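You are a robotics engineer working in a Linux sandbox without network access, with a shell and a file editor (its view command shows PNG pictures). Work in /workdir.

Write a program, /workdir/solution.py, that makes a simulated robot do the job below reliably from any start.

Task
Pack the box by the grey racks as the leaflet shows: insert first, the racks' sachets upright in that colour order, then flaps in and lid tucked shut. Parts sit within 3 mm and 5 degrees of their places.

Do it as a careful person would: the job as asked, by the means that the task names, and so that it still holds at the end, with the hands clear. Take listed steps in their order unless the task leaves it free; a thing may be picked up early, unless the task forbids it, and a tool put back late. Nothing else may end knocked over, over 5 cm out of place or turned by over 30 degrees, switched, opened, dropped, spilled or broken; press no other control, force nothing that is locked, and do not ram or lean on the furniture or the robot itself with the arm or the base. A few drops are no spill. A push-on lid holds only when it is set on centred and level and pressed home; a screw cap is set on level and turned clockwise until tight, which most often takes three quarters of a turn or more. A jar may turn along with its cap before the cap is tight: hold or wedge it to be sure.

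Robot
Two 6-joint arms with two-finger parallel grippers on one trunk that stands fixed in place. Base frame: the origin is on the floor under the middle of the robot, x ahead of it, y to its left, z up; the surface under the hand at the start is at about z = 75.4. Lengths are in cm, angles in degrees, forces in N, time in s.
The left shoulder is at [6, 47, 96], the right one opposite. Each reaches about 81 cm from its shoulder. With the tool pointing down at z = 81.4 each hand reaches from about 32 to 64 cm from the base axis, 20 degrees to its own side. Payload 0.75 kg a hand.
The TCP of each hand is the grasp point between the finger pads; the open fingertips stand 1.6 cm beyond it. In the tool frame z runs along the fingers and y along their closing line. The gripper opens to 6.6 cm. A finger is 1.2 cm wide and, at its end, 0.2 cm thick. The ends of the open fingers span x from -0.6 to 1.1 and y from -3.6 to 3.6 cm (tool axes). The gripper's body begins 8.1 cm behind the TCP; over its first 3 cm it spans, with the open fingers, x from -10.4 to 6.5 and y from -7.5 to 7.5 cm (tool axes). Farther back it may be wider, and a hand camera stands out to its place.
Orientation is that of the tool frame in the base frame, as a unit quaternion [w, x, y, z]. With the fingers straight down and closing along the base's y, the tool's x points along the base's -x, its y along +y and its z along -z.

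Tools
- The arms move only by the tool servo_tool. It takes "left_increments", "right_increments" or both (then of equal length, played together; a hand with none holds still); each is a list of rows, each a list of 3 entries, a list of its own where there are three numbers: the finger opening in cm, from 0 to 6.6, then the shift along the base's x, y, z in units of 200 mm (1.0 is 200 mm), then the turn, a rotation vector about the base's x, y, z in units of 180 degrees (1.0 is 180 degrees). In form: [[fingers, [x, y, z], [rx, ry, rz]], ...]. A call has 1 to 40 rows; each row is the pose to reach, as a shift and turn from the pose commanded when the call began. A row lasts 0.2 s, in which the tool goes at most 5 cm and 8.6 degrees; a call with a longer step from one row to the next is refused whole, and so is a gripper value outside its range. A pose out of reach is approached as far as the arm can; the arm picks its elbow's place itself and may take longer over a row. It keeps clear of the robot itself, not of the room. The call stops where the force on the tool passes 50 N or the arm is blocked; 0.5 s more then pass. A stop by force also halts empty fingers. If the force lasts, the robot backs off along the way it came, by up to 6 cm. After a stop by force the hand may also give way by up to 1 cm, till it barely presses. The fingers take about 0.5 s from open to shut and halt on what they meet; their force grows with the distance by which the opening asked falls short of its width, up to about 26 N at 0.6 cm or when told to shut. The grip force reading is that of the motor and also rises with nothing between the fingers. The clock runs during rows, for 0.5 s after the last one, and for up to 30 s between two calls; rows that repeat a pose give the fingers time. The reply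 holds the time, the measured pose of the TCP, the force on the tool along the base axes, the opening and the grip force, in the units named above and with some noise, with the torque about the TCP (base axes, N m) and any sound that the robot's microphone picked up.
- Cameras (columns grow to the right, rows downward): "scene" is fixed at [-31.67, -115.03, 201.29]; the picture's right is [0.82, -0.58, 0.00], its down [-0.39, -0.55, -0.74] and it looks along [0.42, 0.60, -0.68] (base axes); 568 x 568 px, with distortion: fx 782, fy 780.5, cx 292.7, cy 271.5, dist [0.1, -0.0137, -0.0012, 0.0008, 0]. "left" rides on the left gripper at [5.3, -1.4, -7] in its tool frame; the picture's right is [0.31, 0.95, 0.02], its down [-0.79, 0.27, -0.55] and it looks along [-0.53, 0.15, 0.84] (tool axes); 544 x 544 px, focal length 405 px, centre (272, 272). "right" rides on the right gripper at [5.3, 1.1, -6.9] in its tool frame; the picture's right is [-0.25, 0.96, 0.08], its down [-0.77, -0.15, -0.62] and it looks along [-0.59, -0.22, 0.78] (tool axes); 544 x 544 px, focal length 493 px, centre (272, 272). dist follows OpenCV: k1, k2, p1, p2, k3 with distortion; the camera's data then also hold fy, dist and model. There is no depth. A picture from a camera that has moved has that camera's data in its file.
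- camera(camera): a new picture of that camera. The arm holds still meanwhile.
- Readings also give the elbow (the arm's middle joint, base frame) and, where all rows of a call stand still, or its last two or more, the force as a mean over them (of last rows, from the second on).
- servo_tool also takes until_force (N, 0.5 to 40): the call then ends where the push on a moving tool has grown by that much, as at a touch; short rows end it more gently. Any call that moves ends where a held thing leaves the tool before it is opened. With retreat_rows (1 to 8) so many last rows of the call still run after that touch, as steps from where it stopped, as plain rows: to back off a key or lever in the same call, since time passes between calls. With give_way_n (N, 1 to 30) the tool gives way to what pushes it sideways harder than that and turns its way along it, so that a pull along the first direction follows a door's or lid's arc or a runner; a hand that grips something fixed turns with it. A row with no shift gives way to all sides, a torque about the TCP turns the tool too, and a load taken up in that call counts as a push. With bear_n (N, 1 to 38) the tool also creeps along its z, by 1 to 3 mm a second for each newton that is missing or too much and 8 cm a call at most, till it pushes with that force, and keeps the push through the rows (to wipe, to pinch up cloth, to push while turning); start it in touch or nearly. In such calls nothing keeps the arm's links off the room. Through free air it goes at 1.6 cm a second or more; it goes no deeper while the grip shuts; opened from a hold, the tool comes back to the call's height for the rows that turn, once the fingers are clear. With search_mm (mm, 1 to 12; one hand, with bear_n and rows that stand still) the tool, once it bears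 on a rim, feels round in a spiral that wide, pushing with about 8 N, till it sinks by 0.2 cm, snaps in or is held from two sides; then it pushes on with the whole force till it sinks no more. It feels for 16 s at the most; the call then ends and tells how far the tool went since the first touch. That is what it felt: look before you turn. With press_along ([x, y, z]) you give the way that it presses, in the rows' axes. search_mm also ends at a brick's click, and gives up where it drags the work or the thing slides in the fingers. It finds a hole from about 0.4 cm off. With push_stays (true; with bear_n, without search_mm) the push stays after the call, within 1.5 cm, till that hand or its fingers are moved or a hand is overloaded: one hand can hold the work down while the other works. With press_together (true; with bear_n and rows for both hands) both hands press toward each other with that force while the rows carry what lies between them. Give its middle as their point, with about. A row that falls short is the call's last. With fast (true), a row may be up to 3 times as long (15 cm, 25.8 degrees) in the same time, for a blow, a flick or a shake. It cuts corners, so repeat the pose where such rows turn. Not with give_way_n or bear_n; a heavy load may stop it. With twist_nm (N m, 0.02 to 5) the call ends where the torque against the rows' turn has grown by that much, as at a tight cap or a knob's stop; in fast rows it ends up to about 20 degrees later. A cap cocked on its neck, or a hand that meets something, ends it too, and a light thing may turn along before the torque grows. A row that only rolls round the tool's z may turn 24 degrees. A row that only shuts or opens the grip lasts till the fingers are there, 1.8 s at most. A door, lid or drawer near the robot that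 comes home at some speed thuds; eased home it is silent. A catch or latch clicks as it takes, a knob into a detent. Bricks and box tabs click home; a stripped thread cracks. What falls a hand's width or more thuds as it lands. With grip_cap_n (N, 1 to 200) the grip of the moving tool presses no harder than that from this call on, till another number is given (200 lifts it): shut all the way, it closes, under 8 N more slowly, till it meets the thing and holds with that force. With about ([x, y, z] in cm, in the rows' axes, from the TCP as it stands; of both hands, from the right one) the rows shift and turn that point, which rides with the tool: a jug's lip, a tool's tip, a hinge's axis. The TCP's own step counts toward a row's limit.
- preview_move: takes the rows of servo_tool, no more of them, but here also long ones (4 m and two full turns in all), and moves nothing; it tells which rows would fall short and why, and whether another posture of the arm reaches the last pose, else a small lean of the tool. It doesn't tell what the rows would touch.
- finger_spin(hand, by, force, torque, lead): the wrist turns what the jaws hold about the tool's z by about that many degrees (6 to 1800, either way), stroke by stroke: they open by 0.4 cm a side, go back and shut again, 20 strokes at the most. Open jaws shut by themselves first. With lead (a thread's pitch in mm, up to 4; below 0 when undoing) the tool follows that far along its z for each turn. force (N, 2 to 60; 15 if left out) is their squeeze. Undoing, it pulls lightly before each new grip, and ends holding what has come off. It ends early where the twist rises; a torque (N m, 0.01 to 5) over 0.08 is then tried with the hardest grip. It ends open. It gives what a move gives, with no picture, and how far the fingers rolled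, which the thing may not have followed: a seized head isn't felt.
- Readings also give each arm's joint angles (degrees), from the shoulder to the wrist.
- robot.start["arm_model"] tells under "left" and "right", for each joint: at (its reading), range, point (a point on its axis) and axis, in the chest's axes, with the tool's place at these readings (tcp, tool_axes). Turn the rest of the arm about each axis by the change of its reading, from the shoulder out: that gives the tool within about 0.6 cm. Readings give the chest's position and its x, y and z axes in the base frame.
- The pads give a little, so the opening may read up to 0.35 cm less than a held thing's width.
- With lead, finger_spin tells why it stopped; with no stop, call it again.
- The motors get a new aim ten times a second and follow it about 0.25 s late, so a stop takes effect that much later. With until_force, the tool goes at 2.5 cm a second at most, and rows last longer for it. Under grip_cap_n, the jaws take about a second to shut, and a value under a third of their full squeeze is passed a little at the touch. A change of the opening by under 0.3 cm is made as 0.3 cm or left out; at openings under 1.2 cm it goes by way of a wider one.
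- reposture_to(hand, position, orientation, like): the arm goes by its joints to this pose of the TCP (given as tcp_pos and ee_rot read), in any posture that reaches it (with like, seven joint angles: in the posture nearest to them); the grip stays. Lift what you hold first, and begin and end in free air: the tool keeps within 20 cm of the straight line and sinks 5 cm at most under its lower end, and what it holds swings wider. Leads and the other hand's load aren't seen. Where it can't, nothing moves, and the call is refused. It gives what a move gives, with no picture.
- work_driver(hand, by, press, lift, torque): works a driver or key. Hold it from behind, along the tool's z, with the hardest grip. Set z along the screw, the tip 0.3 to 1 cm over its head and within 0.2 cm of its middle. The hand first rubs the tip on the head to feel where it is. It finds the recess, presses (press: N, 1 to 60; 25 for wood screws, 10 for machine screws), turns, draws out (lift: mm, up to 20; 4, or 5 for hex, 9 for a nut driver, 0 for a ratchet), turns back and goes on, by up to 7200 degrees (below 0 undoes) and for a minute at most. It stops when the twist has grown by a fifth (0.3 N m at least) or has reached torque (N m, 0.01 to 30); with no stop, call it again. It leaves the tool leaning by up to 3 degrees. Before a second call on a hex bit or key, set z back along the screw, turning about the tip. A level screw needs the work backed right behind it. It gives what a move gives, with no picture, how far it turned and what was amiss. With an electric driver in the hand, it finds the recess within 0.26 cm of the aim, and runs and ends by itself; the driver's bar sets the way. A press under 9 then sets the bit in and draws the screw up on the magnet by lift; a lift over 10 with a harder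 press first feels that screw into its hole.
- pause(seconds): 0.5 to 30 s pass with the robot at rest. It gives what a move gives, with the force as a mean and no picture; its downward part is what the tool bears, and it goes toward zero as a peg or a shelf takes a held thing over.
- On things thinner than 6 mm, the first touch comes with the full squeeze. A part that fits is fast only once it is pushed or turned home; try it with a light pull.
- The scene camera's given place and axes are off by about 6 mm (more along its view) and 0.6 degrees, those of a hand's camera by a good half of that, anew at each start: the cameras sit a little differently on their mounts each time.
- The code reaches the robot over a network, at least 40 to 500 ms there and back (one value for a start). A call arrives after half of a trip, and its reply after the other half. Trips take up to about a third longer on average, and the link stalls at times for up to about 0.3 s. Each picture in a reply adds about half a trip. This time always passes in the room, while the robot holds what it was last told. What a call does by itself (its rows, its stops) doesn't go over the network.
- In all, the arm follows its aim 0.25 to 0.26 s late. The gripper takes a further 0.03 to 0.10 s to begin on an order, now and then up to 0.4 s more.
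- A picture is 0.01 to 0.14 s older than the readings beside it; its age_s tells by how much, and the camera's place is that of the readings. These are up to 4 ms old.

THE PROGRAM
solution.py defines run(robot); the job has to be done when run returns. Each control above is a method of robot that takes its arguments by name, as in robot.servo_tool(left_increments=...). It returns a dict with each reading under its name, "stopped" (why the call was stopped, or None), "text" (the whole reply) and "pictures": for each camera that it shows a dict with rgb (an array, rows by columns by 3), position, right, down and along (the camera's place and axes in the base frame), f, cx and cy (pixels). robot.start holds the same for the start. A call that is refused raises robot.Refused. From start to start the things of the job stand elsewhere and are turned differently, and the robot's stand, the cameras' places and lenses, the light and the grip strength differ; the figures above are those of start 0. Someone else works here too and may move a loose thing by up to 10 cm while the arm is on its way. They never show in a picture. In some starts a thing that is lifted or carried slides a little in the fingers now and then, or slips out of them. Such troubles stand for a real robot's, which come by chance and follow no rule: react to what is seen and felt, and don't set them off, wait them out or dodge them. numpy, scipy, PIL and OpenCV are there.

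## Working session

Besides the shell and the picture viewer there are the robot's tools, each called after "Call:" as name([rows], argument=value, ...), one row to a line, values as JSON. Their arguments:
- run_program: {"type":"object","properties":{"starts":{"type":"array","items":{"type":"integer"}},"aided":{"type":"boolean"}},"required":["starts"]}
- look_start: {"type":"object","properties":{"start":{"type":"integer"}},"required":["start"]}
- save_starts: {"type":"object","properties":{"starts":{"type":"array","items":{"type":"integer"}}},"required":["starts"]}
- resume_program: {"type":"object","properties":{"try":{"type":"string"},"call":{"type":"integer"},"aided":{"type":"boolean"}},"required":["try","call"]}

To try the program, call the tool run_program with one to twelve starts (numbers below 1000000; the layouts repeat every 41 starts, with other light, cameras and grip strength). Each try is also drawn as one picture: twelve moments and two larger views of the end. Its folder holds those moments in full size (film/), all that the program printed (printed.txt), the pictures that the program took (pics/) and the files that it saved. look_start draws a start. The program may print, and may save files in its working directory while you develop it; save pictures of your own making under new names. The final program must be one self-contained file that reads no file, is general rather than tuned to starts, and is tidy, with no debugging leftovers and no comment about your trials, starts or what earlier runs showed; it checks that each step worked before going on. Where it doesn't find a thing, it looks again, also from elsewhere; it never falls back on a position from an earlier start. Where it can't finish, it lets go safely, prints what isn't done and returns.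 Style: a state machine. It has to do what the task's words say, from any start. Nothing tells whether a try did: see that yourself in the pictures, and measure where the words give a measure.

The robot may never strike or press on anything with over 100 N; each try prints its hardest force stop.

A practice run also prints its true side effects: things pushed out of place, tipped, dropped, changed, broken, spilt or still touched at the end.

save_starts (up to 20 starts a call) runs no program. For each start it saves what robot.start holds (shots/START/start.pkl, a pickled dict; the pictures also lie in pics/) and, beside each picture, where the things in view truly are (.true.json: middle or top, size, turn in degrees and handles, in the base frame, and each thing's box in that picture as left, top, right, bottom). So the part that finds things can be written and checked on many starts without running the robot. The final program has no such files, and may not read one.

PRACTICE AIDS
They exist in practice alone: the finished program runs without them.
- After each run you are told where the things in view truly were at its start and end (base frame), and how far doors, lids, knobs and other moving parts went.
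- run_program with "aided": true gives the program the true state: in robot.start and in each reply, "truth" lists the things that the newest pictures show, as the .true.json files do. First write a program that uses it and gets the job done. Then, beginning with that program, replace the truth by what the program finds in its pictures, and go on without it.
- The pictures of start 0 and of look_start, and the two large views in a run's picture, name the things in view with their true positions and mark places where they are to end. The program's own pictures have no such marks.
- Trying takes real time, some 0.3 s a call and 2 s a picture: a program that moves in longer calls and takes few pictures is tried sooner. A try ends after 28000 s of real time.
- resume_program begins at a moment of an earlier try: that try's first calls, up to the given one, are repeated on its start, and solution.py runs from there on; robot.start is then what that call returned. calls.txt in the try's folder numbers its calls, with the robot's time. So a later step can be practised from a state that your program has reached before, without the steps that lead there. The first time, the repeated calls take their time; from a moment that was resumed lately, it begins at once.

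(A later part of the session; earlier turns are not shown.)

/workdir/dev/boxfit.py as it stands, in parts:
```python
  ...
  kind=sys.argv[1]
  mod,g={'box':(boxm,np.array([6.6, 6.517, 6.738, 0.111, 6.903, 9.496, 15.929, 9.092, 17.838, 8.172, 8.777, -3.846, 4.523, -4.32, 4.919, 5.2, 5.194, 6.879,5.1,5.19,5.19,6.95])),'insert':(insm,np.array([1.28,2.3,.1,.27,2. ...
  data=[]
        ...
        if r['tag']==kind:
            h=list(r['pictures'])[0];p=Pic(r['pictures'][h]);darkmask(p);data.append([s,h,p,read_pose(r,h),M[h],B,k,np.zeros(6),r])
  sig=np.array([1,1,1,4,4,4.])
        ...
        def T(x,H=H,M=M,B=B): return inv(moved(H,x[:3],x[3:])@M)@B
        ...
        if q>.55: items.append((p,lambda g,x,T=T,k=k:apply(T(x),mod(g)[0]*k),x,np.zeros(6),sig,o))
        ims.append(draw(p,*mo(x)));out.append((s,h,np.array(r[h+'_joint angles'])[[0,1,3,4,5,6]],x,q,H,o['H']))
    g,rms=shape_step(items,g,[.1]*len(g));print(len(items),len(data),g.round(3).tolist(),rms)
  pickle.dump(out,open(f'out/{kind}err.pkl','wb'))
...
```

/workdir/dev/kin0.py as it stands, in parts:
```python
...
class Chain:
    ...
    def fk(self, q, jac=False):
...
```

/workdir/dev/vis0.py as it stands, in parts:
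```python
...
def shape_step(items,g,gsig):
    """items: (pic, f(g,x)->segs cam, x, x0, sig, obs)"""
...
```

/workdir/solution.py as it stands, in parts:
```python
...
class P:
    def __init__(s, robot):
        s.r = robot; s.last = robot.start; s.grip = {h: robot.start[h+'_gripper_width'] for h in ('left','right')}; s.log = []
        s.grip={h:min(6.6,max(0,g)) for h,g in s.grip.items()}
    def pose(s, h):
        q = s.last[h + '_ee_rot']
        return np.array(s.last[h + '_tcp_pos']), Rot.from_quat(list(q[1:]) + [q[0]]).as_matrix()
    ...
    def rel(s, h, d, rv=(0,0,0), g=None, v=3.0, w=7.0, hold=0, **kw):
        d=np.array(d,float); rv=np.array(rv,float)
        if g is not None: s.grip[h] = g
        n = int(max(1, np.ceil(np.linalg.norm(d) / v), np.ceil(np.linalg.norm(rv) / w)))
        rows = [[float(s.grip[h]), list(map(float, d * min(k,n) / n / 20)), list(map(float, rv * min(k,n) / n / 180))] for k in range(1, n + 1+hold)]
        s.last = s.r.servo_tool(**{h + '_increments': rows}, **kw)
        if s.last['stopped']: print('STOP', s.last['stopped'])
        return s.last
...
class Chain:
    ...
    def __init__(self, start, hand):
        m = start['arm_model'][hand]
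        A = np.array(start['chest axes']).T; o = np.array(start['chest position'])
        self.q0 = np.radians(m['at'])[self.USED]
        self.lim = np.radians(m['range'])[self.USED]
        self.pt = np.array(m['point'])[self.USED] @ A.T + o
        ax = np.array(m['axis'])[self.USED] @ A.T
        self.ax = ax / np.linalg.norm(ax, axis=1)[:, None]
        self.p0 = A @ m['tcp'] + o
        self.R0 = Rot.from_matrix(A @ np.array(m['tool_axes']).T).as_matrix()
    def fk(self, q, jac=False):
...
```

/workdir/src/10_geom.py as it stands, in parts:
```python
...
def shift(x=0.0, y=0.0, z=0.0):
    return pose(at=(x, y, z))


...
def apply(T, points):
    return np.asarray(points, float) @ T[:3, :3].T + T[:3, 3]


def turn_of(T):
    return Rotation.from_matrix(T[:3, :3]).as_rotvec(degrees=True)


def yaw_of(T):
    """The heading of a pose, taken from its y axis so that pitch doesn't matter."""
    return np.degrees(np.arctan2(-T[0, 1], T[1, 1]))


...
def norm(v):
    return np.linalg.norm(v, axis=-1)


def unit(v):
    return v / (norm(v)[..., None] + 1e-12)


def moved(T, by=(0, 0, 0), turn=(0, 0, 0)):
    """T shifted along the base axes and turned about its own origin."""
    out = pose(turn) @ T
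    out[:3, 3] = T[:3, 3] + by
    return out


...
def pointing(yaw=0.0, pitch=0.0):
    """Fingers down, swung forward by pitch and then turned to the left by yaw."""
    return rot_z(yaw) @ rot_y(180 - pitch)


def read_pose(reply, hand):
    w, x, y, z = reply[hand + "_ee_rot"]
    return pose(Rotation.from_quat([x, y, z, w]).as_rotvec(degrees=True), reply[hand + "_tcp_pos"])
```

View /workdir/out/m.png

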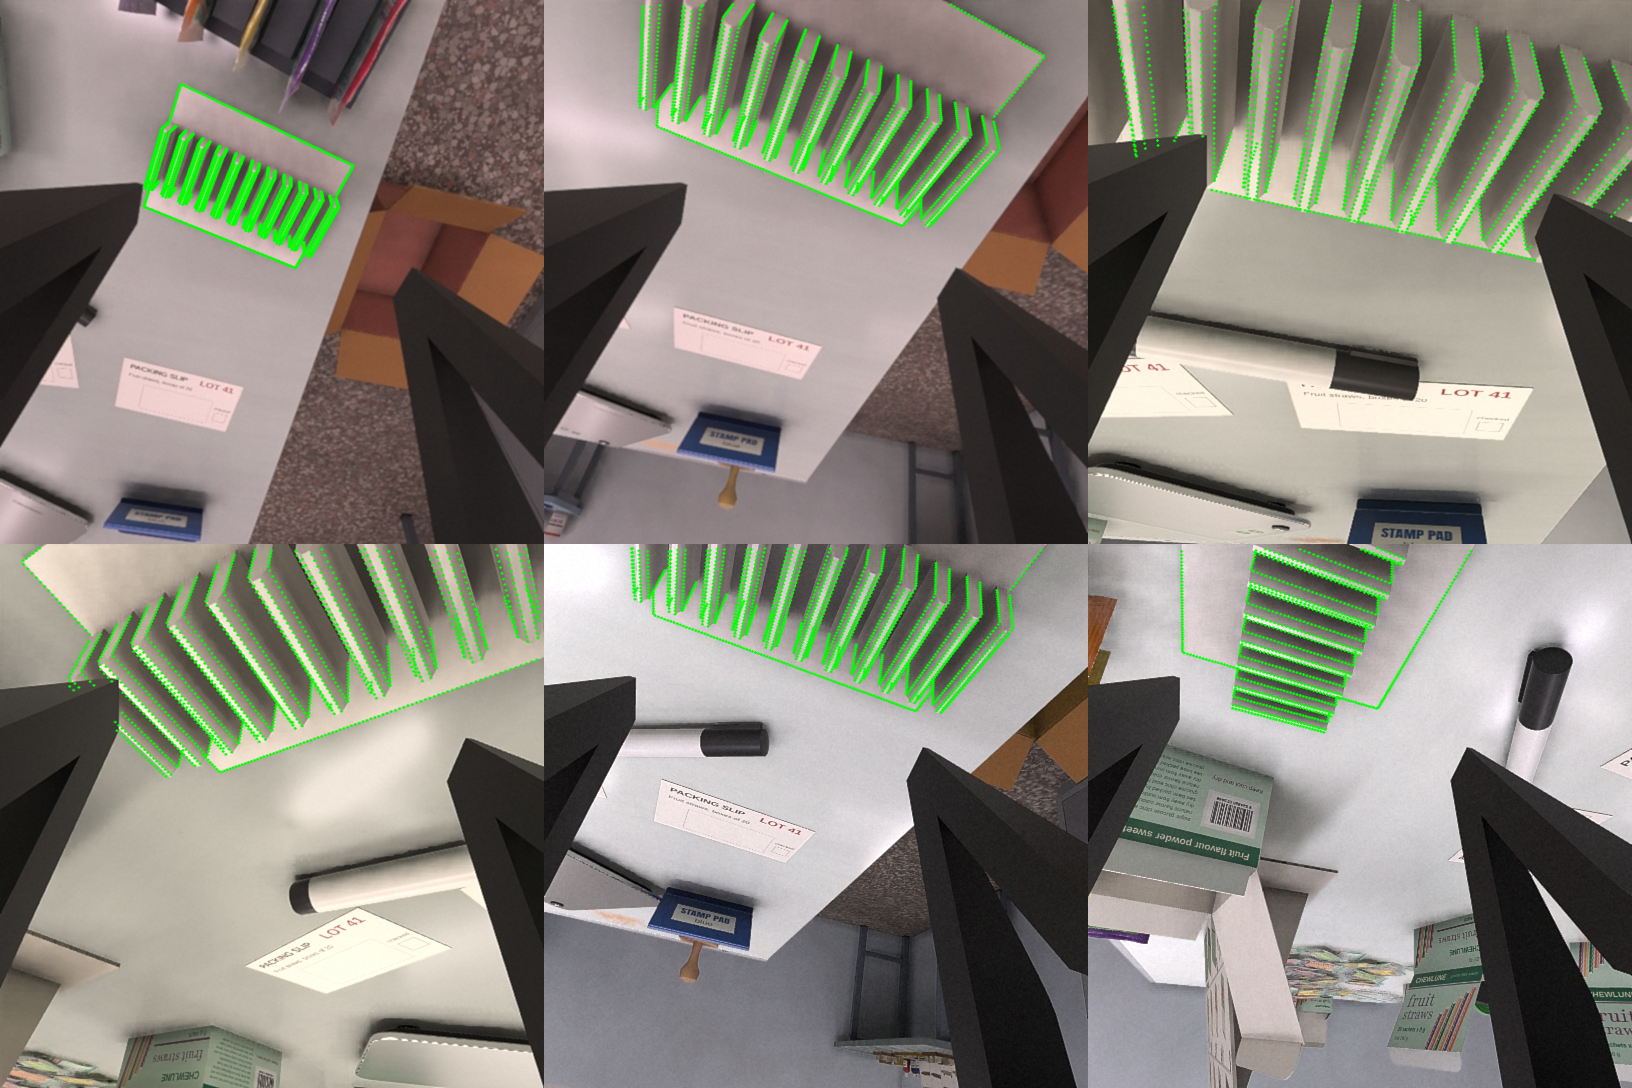

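```bash
cd /workdir; python3 - <<'E'
s=open('dev/boxfit.py').read()
s=s.replace("shape_step(items,g,[.1]*len(g))","shape_step(items,g,[.1 if i not in ((5,6,19,21) if kind=='box' else (5,6)) else 1e-6 for i in range(len(g))])").replace("9.496, 15.929","9.47, 15.97").replace("5.1,5.19,5.19,6.95]","5.1,5.19,5.19,6.95]").replace("[1.28,2.3,.1,.27,2.3,4.88,6.69]","[1.277,2.21,.11,.28,2.35,4.88,6.69]")
open('dev/boxfit.py','w').write(s)
E
python3 dev/boxfit.py box | tail -1; python3 dev/boxfit.py insert | tail -19
cat dev/probe_lib.py dev/kin0.py - > dev/an2.py <<'E'
B=pickle.load(open('out/boxerr.pkl','rb'))
for s in (0,25,8):
    st=pickle.load(open(f'shots/{s}/start.pkl','rb'))
    for h in ('left','right'):
        ch=Chain(st,h);A=[];b=[]
        O=[o for o in B if o[0]==s and o[1]==h][:11]
        w=np.array([10,10,10,5,5,5.])
        for o in O:
            p,R,J=ch.fk(np.radians(o[2]),True);J=J*np.array([np.pi/180]*3+[1]*3)[:,None]
            Z=np.zeros((3,3));I=np.eye(3)
            A.append(np.hstack([J,np.vstack([I,Z]),np.vstack([Z,I]),np.vstack([R,Z]),np.vstack([Z,R])])*w[:,None]);b.append(o[3]*w)
        A=np.vstack(A);b=np.concatenate(b)
        print(s,h,'mean',np.mean([o[3] for o in O],0),'std',np.std([o[3] for o in O],0))
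        for name,sg in [('joints',[5]*6+[1e-4]*12),('j+t',[5]*6+[3]*3+[1e-4]*9),('j+t+tool',[5]*6+[3]*3+[1e-4]*3+[.1]*3+[.3]*3),('base+tool',[1e-4]*6+[3]*3+[5]*3+[1]*3+[5]*3)]:
            x=np.linalg.solve(A.T@A+np.diag(np.array(sg,float)**-2),A.T@b);print('   ',name,((A@x-b).reshape(-1,6)/w).std(0),x[np.array(sg)>1e-3])
E
python3 dev/an2.py
```

```text
108 108 [6.825, 6.562, 6.776, 0.231, 6.888, 9.47, 15.97, 9.069, 17.878, 8.166, 8.829, -3.851, 4.507, -4.326, 4.908, 5.2, 5.123, 6.859, 5.193, 5.19, 5.208, 6.95] 0.4570261804151817
18 18 [1.268, 2.205, 0.111, 0.276, 2.388, 4.88, 6.69] 0.7629675598701657
0 left [35.  18.6 78.7  1.6 82.3 19.3] [-0.44  0.48 -0.45  0.8   1.09  4.34] 0.87
0 left [ 36.4  21.  101.5 -10.1  37.4  26. ] [ 0.21  0.46 -0.32  0.04  2.58  4.86] 0.85
0 left [ 36.2  30.9  98.3 -11.9  33.   27.8] [ 0.24  0.5  -0.3   0.29  2.59  5.15] 0.84
0 left [ 28.1  29.3  95.   17.1  42.4 -44.8] [ 0.06  0.15 -0.21  0.15  3.49  3.93] 0.85
0 left [ 21.4  34.7  80.3  24.6  64.7 -96.2] [-0.01  0.1   0.04  0.75  3.21  3.52] 0.89
0 left [  11.3   41.1   83.4   48.7   69.1 -119.7] [ 0.14 -0.07  0.3  -0.    4.3   2.1 ] 0.88
25 left [33.9 22.6 71.2  2.3 86.  15. ] [-0.4  -0.08 -0.29 -0.4  -0.27  3.55] 0.87
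25 left [35.1 25.2 95.4 -8.2 38.6 20.6] [ 0.02  0.03 -0.06 -1.39  1.28  3.77] 0.87
25 left [34.8 33.9 91.2 -8.2 36.7 20.3] [-0.42 -1.06 -0.1  -1.41  1.06  3.71] 0.87
25 left [ 27.6  33.1  87.1  17.4  47.3 -47.5] [ 0.06  0.08 -0.05 -0.56  1.3   3.72] 0.87
25 left [ 21.5  39.5  69.9  23.8  70.5 -96.8] [0.05 0.02 0.01 0.05 1.09 3.63] 0.89
25 left [  12.    46.9   71.3   46.1   75.5 -115.5] [0.16 0.01 0.03 0.53 2.33 3.17] 0.89
8 left [36.7 21.8 73.9  0.9 83.3 35.6] [-0.62 -0.74 -0.08 -3.46 -1.87  3.14] 0.88
8 left [ 38.3  23.6  97.6 -17.3  42.1  47.1] [-0.43 -0.68  0.23 -4.14 -0.72  3.1 ] 0.86
8 left [ 37.6  33.7  93.2 -18.2  38.7  48.1] [-0.36  0.68  0.23 -4.41 -0.57  3.15] 0.83
8 left [ 30.1  28.9  95.7  10.1  38.4 -23.4] [ 0.05 -0.24  0.43 -3.14 -1.09  4.23] 0.87
8 left [ 22.   31.9  85.3  24.6  57.9 -82.6] [ 0.18 -0.11  0.35 -1.94 -1.21  4.6 ] 0.88
8 left [  11.5   35.3   94.9   56.7   56.4 -116.3] [ 0.35  0.42 -0.01 -0.4  -0.1   5.1 ] 0.89
0 left mean [ 0.3   0.7  -0.19  0.86  1.88  4.7 ] std [0.13 0.09 0.05 0.72 0.45 0.56]
    joints [0.04 0.09 0.05 0.1  0.15 0.21] [-0.67  1.47 -2.73  0.47  3.56  3.62]
    j+t [0.03 0.09 0.03 0.11 0.17 0.12] [-0.7   0.58 -1.19  0.47  3.06  3.71  0.14 -0.28 -0.05]
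    j+t+tool [0.04 0.05 0.02 0.07 0.06 0.1 ] [-0.26  0.62 -1.27  0.39  2.89  4.1   0.52  0.08 -0.06  0.05 -0.09 -0.01 -0.22  0.26 -0.01]
    base+tool [0.07 0.08 0.05 0.07 0.19 0.62] [ 0.27  0.83  0.32  1.62  1.61  0.37  0.08 -0.15  0.52 -0.48  0.03 -4.45]
0 right mean [-0.3   0.22  0.01  3.36  0.68 -3.34] std [0.12 0.06 0.17 0.36 0.29 0.4 ]
    joints [0.08 0.03 0.05 0.11 0.16 0.25] [-0.26 -1.04  1.54  1.83 -2.15  3.45]
    j+t [0.03 0.04 0.03 0.11 0.14 0.15] [-0.18  0.02 -0.47  1.88 -1.28  3.28 -0.25 -0.51 -0.13]
    j+t+tool [0.03 0.02 0.02 0.06 0.12 0.14] [-0.31 -0.01 -0.36  1.97 -1.21  3.14 -0.22 -0.38 -0.11  0.06 -0.   -0.04 -0.13 -0.18  0.01]
    base+tool [0.04 0.07 0.15 0.11 0.16 0.34] [-0.11  0.39 -0.15  2.71  0.81 -1.05  0.16 -0.18 -0.22  0.06 -0.13  2.42]
25 left mean [-0.11 -0.01 -0.1  -1.34  0.76  3.96] std [0.05 0.06 0.05 0.62 0.38 0.23]
    joints [0.04 0.06 0.02 0.12 0.12 0.13] [-0.12 -0.04  0.18  0.67 -0.15  3.97]
    j+t [0.04 0.06 0.02 0.12 0.1  0.14] [-0.37  0.3  -0.25  0.7  -0.12  3.71 -0.27 -0.    0.09]
    j+t+tool [0.03 0.04 0.01 0.11 0.1  0.13] [-0.34  0.02 -0.07  0.66 -0.06  3.72 -0.16 -0.08 -0.1   0.07  0.   -0.04 -0.01  0.09 -0.01]
    base+tool [0.03 0.05 0.04 0.11 0.09 0.14] [-0.03 -0.05 -0.18 -0.54  0.54  0.45  0.08  0.02 -0.11 -0.14  0.08 -3.68]
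25 right mean [-0.54  0.47 -0.08  2.03 -0.31  0.62] std [0.13 0.19 0.12 0.27 0.26 0.39]
    joints [0.1  0.1  0.09 0.35 0.15 0.34] [ 0.46 -1.27  2.43  0.6  -2.97  0.57]
    j+t [0.08 0.14 0.07 0.32 0.16 0.22] [ 0.22 -1.08  1.2   0.66 -2.14  0.08 -0.3  -0.06 -0.5 ]
    j+t+tool [0.04 0.12 0.07 0.32 0.16 0.21] [ 0.25 -1.31  1.35  0.7  -2.06  0.09 -0.13  0.07 -0.66  0.1  -0.09 -0.06  0.03 -0.03  0.  ]
    base+tool [0.09 0.14 0.11 0.26 0.22 0.4 ] [-0.23  0.56 -0.43  2.17 -0.54  0.35  0.21 -0.07 -0.45  0.05  0.26 -0.3 ]
8 left mean [-0.5  -0.61  0.38 -4.22  0.54  1.66] std [0.33 0.11 0.14 0.42 0.3  0.52]
    joints [0.21 0.2  0.1  0.1  0.15 0.32] [-0.   -2.15  3.32  2.12 -4.04  2.47]
    j+t [0.2  0.1  0.04 0.07 0.13 0.19] [ 0.35  0.7  -0.57  2.09 -3.15  2.64 -0.22  1.    0.69]
    j+t+tool [0.13 0.06 0.05 0.08 0.1  0.17] [ 0.32 -0.02 -0.17  2.02 -2.91  2.57  0.    0.69  0.21  0.26  0.06 -0.06  0.02  0.15 -0.01]
    base+tool [0.1  0.09 0.15 0.17 0.23 0.49] [-0.15 -0.94  0.06 -4.07 -0.01 -0.35  0.41  0.2  -0.48 -0.23  0.55 -2.05]
8 right mean [ 0.04 -0.11 -0.03  0.69  0.65 -2.74] std [0.04 0.07 0.05 0.28 0.4  0.15]
    joints [0.05 0.09 0.02 0.23 0.1  0.12] [-0.3   0.17 -0.35  0.64  0.56  2.37]
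    j+t [0.02 0.07 0.03 0.22 0.11 0.13] [-0.43 -0.46  0.42  0.65  0.41  2.27  0.03  0.28 -0.17]
    j+t+tool [0.02 0.07 0.03 0.15 0.11 0.12] [-0.88 -0.31  0.17  0.47  0.55  1.86 -0.33  0.54 -0.19  0.05 -0.01 -0.03 -0.26  0.16  0.01]
    base+tool [0.02 0.07 0.04 0.11 0.13 0.21] [ 0.11 -0.18  0.05 -0.08  0.57 -1.44  0.1   0.07  0.06 -0.37  0.16  1.52]
```

```bash
cd /workdir; sed -i "s/((5,6,19,21) if kind=='box'/((0,3,19,21) if kind=='box'/; s/6.738, 0.111,/6.738, 0.1,/" dev/boxfit.py; python3 dev/boxfit.py box | tail -1
cat > src/20_shapes.py <<'E'

# ---------------------------------------------------------------- the things' shapes
# Sizes are nominal: the common scale of box, insert, racks and sachets is measured.
# Box axes: origin in the middle of its foot, x toward the lid's hinge, y to the left.

BOX_X, BOX_Y, BOX_Z = 5.2, 6.98, 6.6
LID_HINGE = np.array([5.21, 0.0, 6.75])
LID_LENGTH, TUCK_LENGTH, FLAP_LENGTH = 10.17, 1.93, 2.5
LID_OPEN, TUCK_OPEN, FLAP_OPEN = 115.0, 37.0, 118.0
RIB_PITCH, RIB_X, RIB_TOP = 1.268, 2.2, 2.7
INSERT_X, INSERT_Y = 4.88, 6.69
SACHET_X, SACHET_HEIGHT = 4.62, 5.9
RACK_X, RACK_Y, RACK_FLOOR, RACK_PITCH = 3.86, 7.72, 0.82, 3.09


class Shape:
    """Straight edges to look for, and the parallelograms that may hide them."""

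    def __init__(self, edges, faces=(), step=0.4):
        edges = np.asarray(edges, float)
        span = edges[:, 1] - edges[:, 0]
        counts = np.maximum(1, np.rint(norm(span) / step)).astype(int)
        self.edge = np.repeat(np.arange(len(edges)), counts)
        part = np.concatenate([(np.arange(n) + 0.5) / n for n in counts])
        self.points = edges[self.edge, 0] + part[:, None] * span[self.edge]
        self.along = unit(span)[self.edge]
        faces = np.asarray(faces, float).reshape(-1, 3, 3)
        u, v = faces[:, 1] - faces[:, 0], faces[:, 2] - faces[:, 0]
        self.corners = faces[:, 0]
        self.to_face = np.linalg.inv(np.stack([u, v, unit(np.cross(u, v))], 2))

    def hides(self, points, eye):
        a = np.einsum("fij,nfj->nfi", self.to_face, points[:, None] - self.corners)
        b = np.einsum("fij,fj->fi", self.to_face, eye - self.corners)
        beyond = (a[..., 2] * b[:, 2] < 0) & (np.abs(a[..., 2]) > 0.07)
        hit = a[..., :2] + a[..., 2:] / (a[..., 2:] - b[:, 2:] + 1e-12) * (b[:, :2] - a[..., :2])
        return (beyond & ((hit > 0) & (hit < 1)).all(-1)).any(1)


def both_sides(items):
    items = np.asarray(items, float)
    return list(items) + list(items * [1, -1, 1])


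def lid_pose(angle):
    """Axes of the lid in the box: origin on the hinge, the lid lying along -x."""
    return pose((0, angle, 0), LID_HINGE)


def tuck_pose(angle, bend):
    """Axes of the tuck flap in the box: origin on its crease, the flap lying along -x."""
    return lid_pose(angle) @ pose((0, -bend, 0), (-LID_LENGTH, 0, 0))


def flap_parts(side, angle):
    y = side * (BOX_Y - FLAP_LENGTH * np.cos(np.radians(angle)))
    z = BOX_Z + FLAP_LENGTH * np.sin(np.radians(angle))
    a, b, c, d = [-4.32, side * BOX_Y, 6.55], [-3.85, y, z], [4.52, y, z], [4.92, side * BOX_Y, 6.55]
    return [[a, b], [b, c], [c, d]], [[a, d, [a[0], y, z]]]


def lid_parts(angle, bend):
    hinge = LID_HINGE + [0, 6.88, 0]
    crease, tip, far = apply(tuck_pose(angle, bend), [[0, 6.9, 0], [-TUCK_LENGTH, 5.8, 0], [-TUCK_LENGTH, 6.9, 0]])
    flip = np.array([1, -1, 1])
    return (both_sides([[hinge, crease]]) + [[crease, crease * flip], [tip, tip * flip]],
            [[hinge, hinge * flip, crease], [crease, crease * flip, far]])


def box_shape(empty=False, lid=(LID_OPEN, TUCK_OPEN), flaps=(FLAP_OPEN, FLAP_OPEN)):
    """The box; a lid or flaps given as None are left out."""
    x, y, z = BOX_X, BOX_Y, BOX_Z
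    edges = [[[-5.12, -y, z], [-5.12, y, z]], [[x, -y, 6.7], [x, y, 6.7]], [[-x, -y, 0], [-x, y, 0]]]
    edges += both_sides([[[-x, y, 6.55], [x, y, 6.55]], [[-x, y, 0], [-5.12, y, z]], [[x, y, 0], [x, y, z]],
                         [[-x, y + 0.08, 0.05], [x, y + 0.08, 0.05]]])
    faces = [[[s * x, -y, 0], [s * x, y, 0], [s * x, -y, z]] for s in (1, -1)]
    faces += both_sides([[[-x, y, 0], [x, y, 0], [-x, y, z]]])
    if empty:
        edges += [[[x, -y, 0.1], [x, y, 0.1]]] + both_sides([[[-x, y - 0.08, 0.15], [x, y - 0.08, 0.15]]])
    parts = [flap_parts(side, angle) for side, angle in zip((1, -1), flaps or ())]
    for more_edges, more_faces in parts + ([lid_parts(*lid)] if lid else []):
        edges += more_edges
        faces += more_faces
    return Shape(edges, faces)


def insert_shape():
    edges, faces = [], []
    for y, s in itertools.product(RIB_PITCH * np.arange(-5, 6), (1, -1)):
        top, flank, x = y + s * 0.11, y + s * 0.275, RIB_X
        edges += [[[-x, top, RIB_TOP], [x, top, RIB_TOP]], [[-x, flank, 2.39], [x, flank, 2.39]]]
        edges += [[[end, flank, 0.3], [end, flank, 2.39]] for end in (x, -x)]
        faces += [[[-x - 0.02, flank, 0], [x + 0.02, flank, 0], [-x - 0.02, flank, 2.39]],
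                  [[-x, flank, 2.39], [x, flank, 2.39], [-x, top, RIB_TOP]]]
    for x in (INSERT_X, -INSERT_X):
        edges += [[[x, -INSERT_Y, 0.05], [x, INSERT_Y, 0.05]]]
        edges += both_sides([[[x, INSERT_Y, 0.05], [np.sign(x) * RIB_X, INSERT_Y, 0.05]]])
    return Shape(edges, faces, 0.5)


def finger_shape(opening):
    """The fingers' outline in tool axes, running so that the finger is always on the same side."""
    edges = np.array([[[1.203, 1.189, -0.6], [0.757, 0.231, 1.6]],
                      [[0.757, 0, 1.6], [-0.211, 0, 1.6]],
                      [[-0.211, 0, 1.6], [-1.502, 0.357, -2.0]]]) + [0, opening / 2, 0]
    return Shape(list(edges) + list(edges[:, ::-1] * [1, -1, 1]), step=0.15)


# Two convex pieces of a finger, from its gripping face outward (tool axes).
FINGER_PIECES = (
    [[0.76, 0, 1.6], [0.76, 0.23, 1.6], [-0.21, 0, 1.6], [1.85, 0.1, -3.7], [1.85, 2.55, -3.7], [-2.1, 0.5, -3.7]],
    [[1.9, 0.2, -3.4], [1.9, 3.2, -3.4], [-2.1, 0.5, -3.7], [2.4, 0.4, -6.5], [2.4, 3.6, -6.5], [-3.3, 0.85, -7.0]],
)

EMPTY_BOX = box_shape(empty=True)
OPEN_BOX = box_shape()
BOX_BODY = box_shape(lid=None, flaps=None)
INSERT = insert_shape()

E
cat > src/30_vision.py <<'E'

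# ---------------------------------------------------------------- pictures

class Picture:
    """A hand camera's picture, with the joint readings at which it was taken."""

    def __init__(self, raw, hand, joints):
        self.hand, self.joints = hand, joints
        self.rgb = cv2.GaussianBlur(np.asarray(raw["rgb"], np.float32), (0, 0), 0.8)
        self.log = np.log(self.rgb + 60)
        self.focal = raw["f"]
        self.centre = np.array([raw["cx"], raw["cy"]]) - 0.5
        self.free = np.ones(self.rgb.shape[:2], np.uint8)

    def project(self, points):
        """Pixels of points that are given in the camera's axes."""
        return self.centre + self.focal * points[..., :2] / np.maximum(points[..., 2:], 0.3)

    def cover(self, points, margin=6):
        """Ignore what lies behind the convex body with these corners."""
        hull = cv2.convexHull(np.rint(self.project(points)).astype(np.int32))
        cv2.fillConvexPoly(self.free, hull, 0)
        cv2.polylines(self.free, [hull], True, 0, 2 * margin)

    def at(self, image, uv):
        rows, columns = self.free.shape
        return image[np.rint(uv[..., 1]).astype(int).clip(0, rows - 1),
                     np.rint(uv[..., 0]).astype(int).clip(0, columns - 1)]

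    def shows(self, uv):
        within = (uv > 3).all(-1) & (uv < np.array(self.free.shape[::-1]) - 4).all(-1)
        return within & (self.at(self.free, uv) > 0)

    def outline(self, shape, T):
        """Which of a shape's edge points are in view, their pixels and their normals."""
        points = apply(T, shape.points)
        uv = self.project(points)
        seen = self.shows(uv) & (points[:, 2] > 1)
        seen[seen] = ~shape.hides(shape.points[seen], inv(T)[:3, 3])
        tangent = unit(self.project(apply(T, (shape.points + 0.01 * shape.along)[seen])) - uv[seen])
        return seen, uv[seen], tangent[:, ::-1] * [1, -1]

    def edges_near(self, uv, normal, reach, length, darker=False):
        """Offsets and weights of the edges that cross each normal within reach."""
        steps = np.arange(-reach - 2.0, reach + 3)
        line = uv[:, None] + normal[:, None] * steps[:, None]
        profile = 0
        for aside in np.linspace(-length, length, 5):
            grid = (line + aside * (normal[:, ::-1] * [-1, 1])[:, None]).astype(np.float32)
            profile = profile + cv2.remap(self.log, grid, None, cv2.INTER_LINEAR, borderMode=cv2.BORDER_REPLICATE) / 5
        change = profile[:, 2:] - profile[:, :-2]
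        strength = norm(change) / np.sqrt(3)
        if darker:
            strength *= change.sum(-1) < 0
        before, here, after = strength[:, :-2], strength[:, 1:-1], strength[:, 2:]
        peak = (here > before) & (here >= after) & self.shows(line[:, 2:-2])
        offset = steps[2:-2] + peak * 0.5 * (before - after) / np.minimum(before - 2 * here + after, -1e-6)
        return offset, peak * here ** 3 / (here ** 3 + 0.025 ** 3) * (1 + 4 * np.minimum(here, 0.25))


@dataclass
class Fit:
    pose: np.ndarray      # of the shape, in the camera's axes
    change: np.ndarray    # shift and turn from the expected pose, in the shape's axes
    cov: np.ndarray
    support: float        # the share of the visible outline that lies on edges
    count: int            # the number of visible outline points


def nudged(T, change):
    return T @ pose(change[3:], change[:3])


def difference(A, B):
    """The change that nudges A into B."""
    step = inv(A) @ B
    return np.r_[step[:3, 3], turn_of(step)]


def fit_shape(picture, shape, expected, cov, widths=(8, 5, 3, 2, 1.2), start=None, darker=False):
    """Pull a shape's outline onto the picture's edges, narrowing the catch width (pixels) in steps."""
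    change = np.zeros(6) if start is None else difference(expected, start)
    prior = np.linalg.inv(cov)
    for width in widths:
        seen, uv, normal = picture.outline(shape, nudged(expected, change))
        if len(uv) < 12:
            return Fit(expected, np.zeros(6), cov, 0.0, len(uv))
        offset, weight = picture.edges_near(uv, normal, int(3 * width + 2), min(3 + width, 8), darker)
        slopes = [picture.project(apply(nudged(expected, change + d), shape.points[seen])) - uv
                  for d in 1e-3 * np.eye(6)]
        J = (np.array(slopes) * normal).sum(-1).T / 1e-3
        step = np.zeros(6)
        for _ in range(8):
            pull = weight * np.exp(-0.5 * ((offset - (J @ step)[:, None]) / width) ** 2)
            total = pull.sum(1) + 1e-9
            trust = total / (total + 0.15)
            weighted = J.T * trust / (2 * width) ** 2
            info = weighted @ J + prior
            step = np.linalg.solve(info, weighted @ ((pull * offset).sum(1) / total) - prior @ change)
        change = change + step
    return Fit(nudged(expected, change), change, np.linalg.inv(info), trust.mean(), len(uv))


def spread(*sigmas):
    return np.diag(np.square(np.array(sigmas, float)))


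def camera_on_hand(picture, given, opening):
    """The camera's true pose in tool axes, from where the fingers show in its picture, or None."""
    shape = finger_shape(opening)
    seen, _, normal = picture.outline(shape, inv(given))
    offsets = np.array(list(itertools.product(np.arange(-1.35, 1.4, 0.15), repeat=3)))
    uv = picture.project(apply(inv(given), shape.points[seen] + offsets[:, None]))
    grey = picture.log.mean(2)
    contrast = picture.at(grey, uv - 5 * normal) - picture.at(grey, uv + 5 * normal)
    start = inv(given) @ shift(*offsets[contrast.clip(-0.3, 0.3).mean(1).argmax()])
    about_camera = np.array([difference(inv(given), inv(moved(given, d[:3], d[3:]))) for d in 0.01 * np.eye(6)]).T
    cov = about_camera @ spread(30, 30, 38, 22, 22, 22) @ about_camera.T
    fit = fit_shape(picture, shape, inv(given), cov, (5, 3, 2, 1, 1), start, darker=True)
    return inv(fit.pose) if fit.support > 0.7 else None

E
cat > src/40_arms.py <<'E'

# ---------------------------------------------------------------- the robot

class Trouble(Exception):
    """A step did not work."""


class Arm:
    """One arm's kinematics, its readings and the play that friction gives its joints."""

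    JOINTS = [0, 1, 3, 4, 5, 6]

    def __init__(self, start, hand):
        model = start["arm_model"][hand]
        chest = pose(Rotation.from_matrix(np.transpose(start["chest axes"])).as_rotvec(degrees=True),
                     start["chest position"])
        self.hand = hand
        self.home = np.array(model["at"])[self.JOINTS]
        self.range = np.array(model["range"])[self.JOINTS]
        self.points = apply(chest, model["point"])[self.JOINTS]
        self.axes = unit(np.array(model["axis"])[self.JOINTS] @ chest[:3, :3].T)
        self.tool = chest @ pose(Rotation.from_matrix(np.transpose(model["tool_axes"])).as_rotvec(degrees=True),
                                 model["tcp"])
        self.shoulder, elbow, wrist = self.points[[1, 2, 4]]
        self.span = norm(elbow - self.shoulder) + norm(wrist - elbow)
        self.wrist = apply(inv(self.tool), wrist)
        self.lead = np.zeros(6)
        self.opening = float(np.clip(start[hand + "_gripper_width"], 0, 6.6))
        self.mount = None
        self.read(start)

    def read(self, reply):
        """Take the joint angles from a reply, sharpened by the finer reading of the tool's pose."""
        joints = np.array(reply[self.hand + "_joint angles"])[self.JOINTS]
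        T, J = self.forward(joints, slopes=True)
        weights = np.array([50, 50, 50, 8, 8, 8])
        A = np.vstack([J * weights[:, None], 20 * np.eye(6)])
        b = np.r_[np.concatenate(gap(T, read_pose(reply, self.hand))) * weights, np.zeros(6)]
        self.joints = joints + np.linalg.lstsq(A, b, rcond=None)[0]
        self.width = reply[self.hand + "_gripper_width"]
        self.reading = read_pose(reply, self.hand)

    def forward(self, joints, slopes=False):
        T, axes, points = np.eye(4), [], []
        for axis, point, angle in zip(self.axes, self.points, joints - self.home):
            axes.append(T[:3, :3] @ axis)
            points.append(apply(T, point))
            link = pose(axis * angle)
            link[:3, 3] = point - link[:3, :3] @ point
            T = T @ link
        T = T @ self.tool
        if not slopes:
            return T
        return T, np.hstack([np.radians(np.cross(axes, T[:3, 3] - points)), axes]).T

    def inverse(self, goal, joints):
        """The joint angles near the given ones that reach the goal, or None."""
        weights = np.array([1, 1, 1, 0.3, 0.3, 0.3])
        for _ in range(40):
            T, J = self.forward(joints, slopes=True)
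            error, J = np.concatenate(gap(T, goal)) * weights, J * weights[:, None]
            if norm(error) < 0.003:
                return joints
            step = np.linalg.solve(J.T @ J + 1e-5 * np.eye(6), J.T @ error)
            joints = np.clip(joints + step * min(1, 15 / np.abs(step).max()), self.range[:, 0] + 3, self.range[:, 1] - 3)
        return None

    def slack_in_reach(self, T):
        """How much farther the wrist could be from the shoulder."""
        return self.span - norm(apply(T, self.wrist) - self.shoulder)

    def play(self, T):
        """How far each joint's aim must lead before it moves; the shoulder's grows with its load."""
        out = norm((apply(T, self.wrist) - self.shoulder)[:2])
        return np.array([0.07, max(0.4, 0.0235 * out), 0.42, 0.3, 0.22, 0.05])

    def aims(self, path):
        """Aims that lead each joint through the path of joint angles in spite of its play."""
        at, lead, aims = self.joints, self.lead, []
        for joints in path:
            step = joints - at
            goes = (np.abs(step) > 0.08) | (step * lead > 1e-4)
            lead = np.where(goes, np.sign(step) * self.play(self.forward(joints)), lead)
            if not aims and np.abs(lead - self.lead).max() > 0.5:
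                aims.append(at + lead)
            at = np.where(goes, joints, at)
            aims.append(at + lead)
        return aims, lead


class World:
    """A Kalman filter over the arms' errors, the table's height, the scale and the things' places."""

    WOBBLE = np.array([0.07, 0.07, 0.05, 0.2, 0.2, 0.2])
    THINGS = ("box", "insert", "left rack", "right rack")

    def __init__(self, arms):
        self.arms = arms
        priors = {"table": ([75.2], [1.0]), "scale": ([1.0], [0.025])}
        for hand in HANDS:
            priors[hand, "joints"] = np.zeros(6), [0.6, 1.0, 1.2, 1.5, 2.5, 3.5]
            priors[hand, "base"] = np.zeros(3), [0.3, 0.3, 0.3]
            priors[hand, "wobble"] = np.zeros(6), self.WOBBLE
        for name in self.THINGS:
            priors[name] = np.zeros(3), [1, 1, 1]
        ends = np.cumsum([len(mean) for mean, _ in priors.values()])
        self.part = {key: slice(end - len(priors[key][0]), end) for key, end in zip(priors, ends)}
        self.x = np.concatenate([mean for mean, _ in priors.values()])
        self.P = spread(*np.concatenate([sigma for _, sigma in priors.values()]))

    @property
    def scale(self):
        return self.x[self.part["scale"]][0]

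    @property
    def table(self):
        return self.x[self.part["table"]][0]

    def thing(self, name, x=None):
        x = self.x if x is None else x
        px, py, yaw = x[self.part[name]]
        return pose((0, 0, yaw), (px, py, x[self.part["table"]][0]))

    def hand(self, hand, joints=None, x=None):
        """The true pose of a hand's tool."""
        x, arm = self.x if x is None else x, self.arms[hand]
        T = arm.forward((arm.joints if joints is None else joints) + x[self.part[hand, "joints"]])
        wobble = x[self.part[hand, "wobble"]]
        return moved(T, x[self.part[hand, "base"]] + wobble[:3], wobble[3:])

    def joints_for(self, hand, T, near):
        """The joint readings at which a hand is truly at T, or None."""
        offsets, base, wobble = (self.x[self.part[hand, key]] for key in ("joints", "base", "wobble"))
        joints = self.arms[hand].inverse(moved(T, -base - wobble[:3], -wobble[3:]), near + offsets)
        return None if joints is None else joints - offsets

    def camera(self, picture, x=None):
        return self.hand(picture.hand, picture.joints, x) @ self.arms[picture.hand].mount

    def view(self, picture, T, x=None):
        """The pose T in a picture's camera axes, in nominal lengths."""
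        x = self.x if x is None else x
        seen = inv(self.camera(picture, x)) @ T
        seen[:3, 3] /= x[self.part["scale"]][0]
        return seen

    def unview(self, picture, seen):
        T = seen.copy()
        T[:3, 3] *= self.scale
        return self.camera(picture) @ T

    def fade(self, key, keep, sigmas):
        part = self.part[key]
        self.P[part, :] *= keep
        self.P[:, part] *= keep
        self.P[part, part] += spread(*sigmas)

    def hand_went(self, hand, distance):
        keep = np.exp(-distance / 25)
        self.x[self.part[hand, "wobble"]] *= keep
        self.fade((hand, "wobble"), keep, self.WOBBLE * np.sqrt(1 - keep ** 2))

    def put(self, name, T, doubt):
        """Take a thing to be about at T, whatever was known of it."""
        self.x[self.part[name]] = T[0, 3], T[1, 3], yaw_of(T)
        self.fade(name, 0, (doubt, doubt, 5 * doubt))

    def loosen(self, name, doubt):
        self.fade(name, 1, (doubt, doubt, 5 * doubt))

    def expect(self, name, picture):
        """A thing's expected pose in a picture, its slopes by the state and its covariance."""
        expected = self.view(picture, self.thing(name))
        A = np.zeros((6, len(self.x)))
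        for key in ("table", "scale", name, *((picture.hand, k) for k in ("joints", "base", "wobble"))):
            for i in range(len(self.x))[self.part[key]]:
                x = self.x.copy()
                x[i] += 1e-3
                A[:, i] = difference(expected, self.view(picture, self.thing(name, x), x)) / 1e-3
        return expected, A, A @ self.P @ A.T + spread(0.03, 0.03, 0.04, 0.2, 0.2, 0.1)

    def measure(self, name, picture, shape, least=0.6, widths=(8, 5, 3, 2, 1.2), start=None):
        """Fit a thing in a picture and learn from it if the fit is good. Gives the fit, or None."""
        expected, A, cov = self.expect(name, picture)
        fit = fit_shape(picture, shape, expected, cov, widths, start)
        if fit.support < least or fit.change @ np.linalg.solve(cov, fit.change) > 60:
            return None
        gain = self.P @ A.T @ np.linalg.inv(cov)
        self.x += gain @ fit.change
        self.P -= gain @ (cov - fit.cov) @ gain.T
        self.P = (self.P + self.P.T) / 2
        return fit


class Rig:
    """Moves the hands to true poses and takes their pictures."""

    def __init__(self, robot):
        self.robot = robot
        self.arms = {hand: Arm(robot.start, hand) for hand in HANDS}
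        self.world = World(self.arms)

    def look(self, hand):
        arm = self.arms[hand]
        raw = self.robot.camera(camera=hand)["pictures"][hand]
        picture = Picture(raw, hand, arm.joints)
        if arm.mount is None:
            axes = Rotation.from_matrix(np.column_stack([raw["right"], raw["down"], raw["along"]]))
            given = inv(arm.reading) @ pose(axes.as_rotvec(degrees=True), raw["position"])
            arm.mount = camera_on_hand(picture, given, arm.width)
            if arm.mount is None:
                raise Trouble(f"the {hand} camera doesn't show its fingers")
        for piece in FINGER_PIECES:
            for corners in both_sides([np.add(piece, [0, arm.width / 2, 0])]):
                picture.cover(apply(inv(arm.mount), corners))
        return picture

    def path(self, hand, poses, speed):
        """Joint angles, one set a row, along straight lines through the poses; None if out of reach."""
        here, joints, path = self.world.hand(hand), self.arms[hand].joints, []
        for goal in poses:
            by, turn = gap(here, goal)
            rows = int(np.ceil(max(norm(by) / (0.2 * speed), norm(turn) / min(7.0, 0.6 * speed + 1), 1e-6)))
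            for part in np.arange(1, rows + 1) / rows:
                joints = self.world.joints_for(hand, moved(here, part * by, part * turn), joints)
                if joints is None:
                    return None
                path.append(joints)
            here = goal
        return path

    def go(self, hand, *poses, **how):
        return self.go_both({hand: poses}, **how)

    def go_both(self, routes, speed=16.0, opening=None, rest=1, touching=False, **options):
        """Take each hand through its poses. Gives the reason if the robot stopped early."""
        aimed, leads, before = {}, {}, {}
        for hand, poses in routes.items():
            arm, path = self.arms[hand], self.path(hand, poses, speed)
            if path is None:
                raise Trouble(f"a place is out of the {hand} hand's reach")
            aims, leads[hand] = arm.aims(path)
            aimed[hand] = self.within_row_limits(arm, [arm.joints + arm.lead] + aims)
            before[hand] = arm.joints
            arm.opening = arm.opening if opening is None else float(opening)
        length = max(len(aims) for aims in aimed.values()) + rest
        stopped = None
        for first in range(0, length - 1, 40):
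            rows = {}
            for hand, aims in aimed.items():
                arm = self.arms[hand]
                base, *goals = [arm.forward(aims[min(i, len(aims) - 1)]) for i in range(first, min(first + 41, length))]
                rows[hand + "_increments"] = [[arm.opening, (by / 20).tolist(), (turn / 180).tolist()]
                                              for by, turn in (gap(base, goal) for goal in goals)]
            reply = self.robot.servo_tool(**rows, **options)
            for arm in self.arms.values():
                arm.read(reply)
            stopped = reply["stopped"]
            if stopped:
                break
        for hand, aims in aimed.items():
            arm = self.arms[hand]
            behind, play = aims[-1] - arm.joints, arm.play(arm.reading)
            went = np.abs(arm.joints - before[hand])
            if stopped:
                arm.lead = np.zeros(6)
            elif touching:
                arm.lead = behind
            else:
                slid = (went > 0.15) & (behind * leads[hand] > 0) | (np.ptp(aims, axis=0) > 2 * play + 1)
                arm.lead = np.where(slid, leads[hand], behind).clip(-play, play)
            self.world.hand_went(hand, went.max())
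        return stopped

    @staticmethod
    def within_row_limits(arm, aims):
        out = aims[:1]
        for a, b in zip(aims, aims[1:]):
            by, turn = gap(arm.forward(a), arm.forward(b))
            out += list(np.linspace(a, b, int(max(norm(by) / 4.6, norm(turn) / 8.0)) + 2)[1:])
        return out

    def settle(self, hand, goal, within=0.08, height=0.15):
        """Correct a hand until it stands at the goal. Gives what is left of the way."""
        for tries_left in (3, 2, 1, 0):
            by, turn = gap(self.world.hand(hand), goal)
            if not tries_left or norm(by[:2]) < within and abs(by[2]) < height and norm(turn) < 10 * within:
                return by
            self.go(hand, goal, speed=5, rest=0)

    def grip(self, hand, opening, **options):
        """Work the fingers with the arm at rest. Gives the opening that they reach."""
        self.go(hand, opening=opening, rest=3, touching=True, **options)
        return self.arms[hand].width

E
cat > dev/rec.py <<'E'


# ---- development recorder
import pickle as _pickle, traceback as _tb, time as _time
class _Rec:
    def __init__(s, robot):
        s._r = robot; s.start = robot.start; s.Refused = robot.Refused; s.log = [('start', {}, robot.start)]; s.lines = []; s.t = 0
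    def __getattr__(s, name):
        def call(**kw):
            try: r = getattr(s._r, name)(**kw)
            except s.Refused as e:
                s.log.append((name, kw, {'refused': str(e)})); note('REFUSED', e); raise
            s.log.append((name, kw, r)); s.t = r.get('time_s', s.t)
            if r.get('stopped'): note('STOPPED', r['stopped'])
            odd = [l for l in r.get('text', '').split('\n') if not l.startswith(('left_', 'right_', 'time_s', 'chest', 'taken', 'left joints', 'right joints', 'truth'))]
            if odd: note('TEXT', odd)
            return r
        return call
_REC = None
def note(*a):
    with np.printoptions(precision=2, suppress=True, linewidth=200):
        _REC.lines.append('[%d %.0fs] ' % (len(_REC.log) - 1, _REC.t) + ' '.join('%.2f' % x if isinstance(x, float) else str(x) for x in a))
def true_things(name, r=None):
    r = r or next(r for _, _, r in _REC.log[::-1] if r.get('truth'))
    return [t for t in r.get('truth', []) if t['name'].endswith(name)]
_measure = World.measure
def _m(self, name, picture, *a, **k):
    f = _measure(self, name, picture, *a, **k)
    note('  measure', name, picture.hand, *((float(f.support), f.count, f.change) if f else ('FAIL',)), '->', self.x[self.part[name]], 'z', float(self.table), 'k %.3f' % self.scale)
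    return f
World.measure = _m
_run = run
def run(robot):
    global _REC
    _REC = _Rec(robot); t0 = _time.time(); c0 = _time.process_time()
    try: _run(_REC)
    except BaseException:
        note(_tb.format_exc()); print(_tb.format_exc()[-300:])
    finally:
        note('real', _time.time() - t0, 'cpu', _time.process_time() - c0)
        if not getattr(robot, 'replay', False) is True:
            _pickle.dump(_REC.log, open('log.pkl', 'wb')); open('notes.txt', 'w').write('\n'.join(_REC.lines) + '\n')
E
cat > dev/x1.py <<'E'
def run(robot):
    rig=Rig(robot);W=rig.world
    b=true_things('variety box')[0]
    W.put('box',pose((0,0,b['yaw']+90),b['centre']),1)
    def go(h,*P,**k):
        r=rig.go(h,*P,**k); note('go',h,*gap(W.hand(h),P[-1]),rig.arms[h].joints); return r
    def settle(h,P):
        n=len(_REC.log);rig.settle(h,P); note('settle',len(_REC.log)-n,*gap(W.hand(h),P))
    def ang(tag):
        r=robot.camera(camera='scene')
        note(tag,[(t['name'][12:],t['now']) for t in r['truth'] if 'now' in t],[(t['centre'],t['yaw'],t['tilt']) for t in true_things('variety box',r)])
    B=lambda:W.thing('box')
    def tip(x,y,z,R): return B()@shift(*(W.scale*np.array([x,y,z])))@R@shift(-0.27,0,-1.6)
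    home={h:shift(27,SIDE[h]*20,106)@pointing(0,-8) for h in HANDS}
    rig.go_both({h:[home[h]] for h in HANDS})
    for h in HANDS: rig.look(h)
    watch={h:B()@shift(-6,SIDE[h]*20,18)@pointing(-SIDE[h]*70,20) for h in HANDS}
    for h in HANDS:
        go(h,B()@shift(-8,SIDE[h]*2,22)@pointing(0,5)); W.measure('box',rig.look(h),EMPTY_BOX,widths=(20,14,8,5,3,2,1.2))
        go(h,B()@shift(-3,0,14)@pointing(0,15)); W.measure('box',rig.look(h),EMPTY_BOX)
        go(h,B()@shift(-6,SIDE[h]*8,20)@pointing(0,15),watch[h]); W.measure('box',rig.look(h),EMPTY_BOX)
    for h in HANDS:
        s=SIDE[h];R=pointing(-s*50,25)
        go(h,tip(-1.5,s*10,12,R),tip(-1.5,s*10,7.9,R),opening=0); settle(h,tip(-1.5,s*10,7.9,R))
        go(h,tip(-1.5,s*7,8.0,R),speed=4); ang('flap up'); rig.look(OTHER[h])
        go(h,tip(-1.5,s*6,7.6,R),tip(-1.5,s*5.4,6.7,R),speed=4); ang('flap down'); W.loosen('box',.5);W.measure('box',rig.look(OTHER[h]),box_shape(True,flaps=None),widths=(20,14,8,5,3,2,1.2))
        go(h,tip(-1.5,s*5.4,12,R),speed=6); ang('flap free')
        go(h,watch[h],opening=6.6); ang('later')
        W.loosen('box',.5);W.measure('box',rig.look(h),box_shape(True,flaps=None))
    robot.pause(seconds=10);ang('10s')
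E
cat src/[1-4]*.py dev/x1.py dev/rec.py > solution.py; python3 -c "import solution"
```

```text
108 108 [6.6, 6.421, 6.629, 0.1, 6.896, 9.477, 15.827, 9.068, 17.738, 8.169, 8.685, -3.859, 4.503, -4.335, 4.901, 5.2, 5.11, 6.859, 5.181, 5.19, 5.235, 6.95] 0.4544124571337813
```

Call:
run_program(starts=[25], aided=true)

```text
start 25: the program ran to its end; ended at 61 s after 47 calls; force stops 0; side effects: none; picture: runs/008_start25/film.png
truly, at the start (base frame, cm): variety box middle [40.2, 0.7, 79.0], turned -93.0 degrees; slotted insert middle [50.6, 18.2, 77.1], turned -110.0 degrees; orange sachet middle [37.3, -18.9, 79.5]; orange sachet middle [33.7, 15.9, 79.5]; lemon sachet middle [38.1, -24.9, 79.5]; lemon sachet middle [33.1, 18.9, 79.5]; apple sachet middle [34.4, 13.0, 79.5]; apple sachet middle [31.7, 24.8, 79.5]; berry sachet middle [37.2, -15.8, 79.5]; berry sachet middle [37.2, -12.8, 79.5]; grape sachet middle [37.3, -21.9, 79.5]; grape sachet middle [32.4, 21.9, 79.5]; variety box left dust flap middle [40.9, 8.1, 83.3], turned to 118.0 degrees (shut 0.0, open 150.0); variety box right dust flap middle [40.0, -6.6, 83.3], turned to 118.0 degrees (shut 0.0, open 150.0); variety box tuck flap middle [49.3, 0.2, 92.3], turned to 62.0 degrees (shut 10.0, open 80.0); variety box lid middle [47.4, 0.3, 87.0], turned to 115.0 degrees (shut 0.0, open 115.0)
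truly, at the end (base frame, cm): variety box middle [40.5, 1.0, 79.0], turned -94.0 degrees; slotted insert middle [50.6, 18.2, 77.1], turned -110.0 degrees; orange sachet middle [37.3, -18.9, 79.5]; orange sachet middle [33.7, 15.9, 79.5]; lemon sachet middle [38.1, -24.9, 79.5]; lemon sachet middle [33.1, 18.9, 79.5]; apple sachet middle [34.4, 13.0, 79.5]; apple sachet middle [31.7, 24.8, 79.5]; berry sachet middle [37.2, -15.8, 79.5]; berry sachet middle [37.2, -12.8, 79.5]; grape sachet middle [37.3, -21.9, 79.5]; grape sachet middle [32.4, 21.9, 79.5]; sachet rack middle [33.1, 18.9, 77.2], turned -77.0 degrees; sachet rack middle [37.3, -18.9, 77.2], turned -89.0 degrees; variety box left dust flap middle [41.2, 6.9, 83.1], turned to 43.2 degrees (shut 0.0, open 150.0); variety box right dust flap middle [40.3, -5.2, 83.3], turned to 59.7 degrees (shut 0.0, open 150.0)
truly, parts that move: variety box left dust flap turns from 0 (shut) to 150 (open) degrees: 118 at the start, -0 to 118 on the way, 43.2 at the end; variety box right dust flap turns from 0 (shut) to 150 (open) degrees: 118 at the start, 30.3 to 118 on the way, 59.7 at the end; variety box tuck flap turns from 10 (shut) to 80 (open) degrees: 62 at the start, 62 to 62 on the way, 62 at the end; variety box lid turns from 0 (shut) to 115 (open) degrees: 115 at the start, 115 to 115 on the way, 115 at the end
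```

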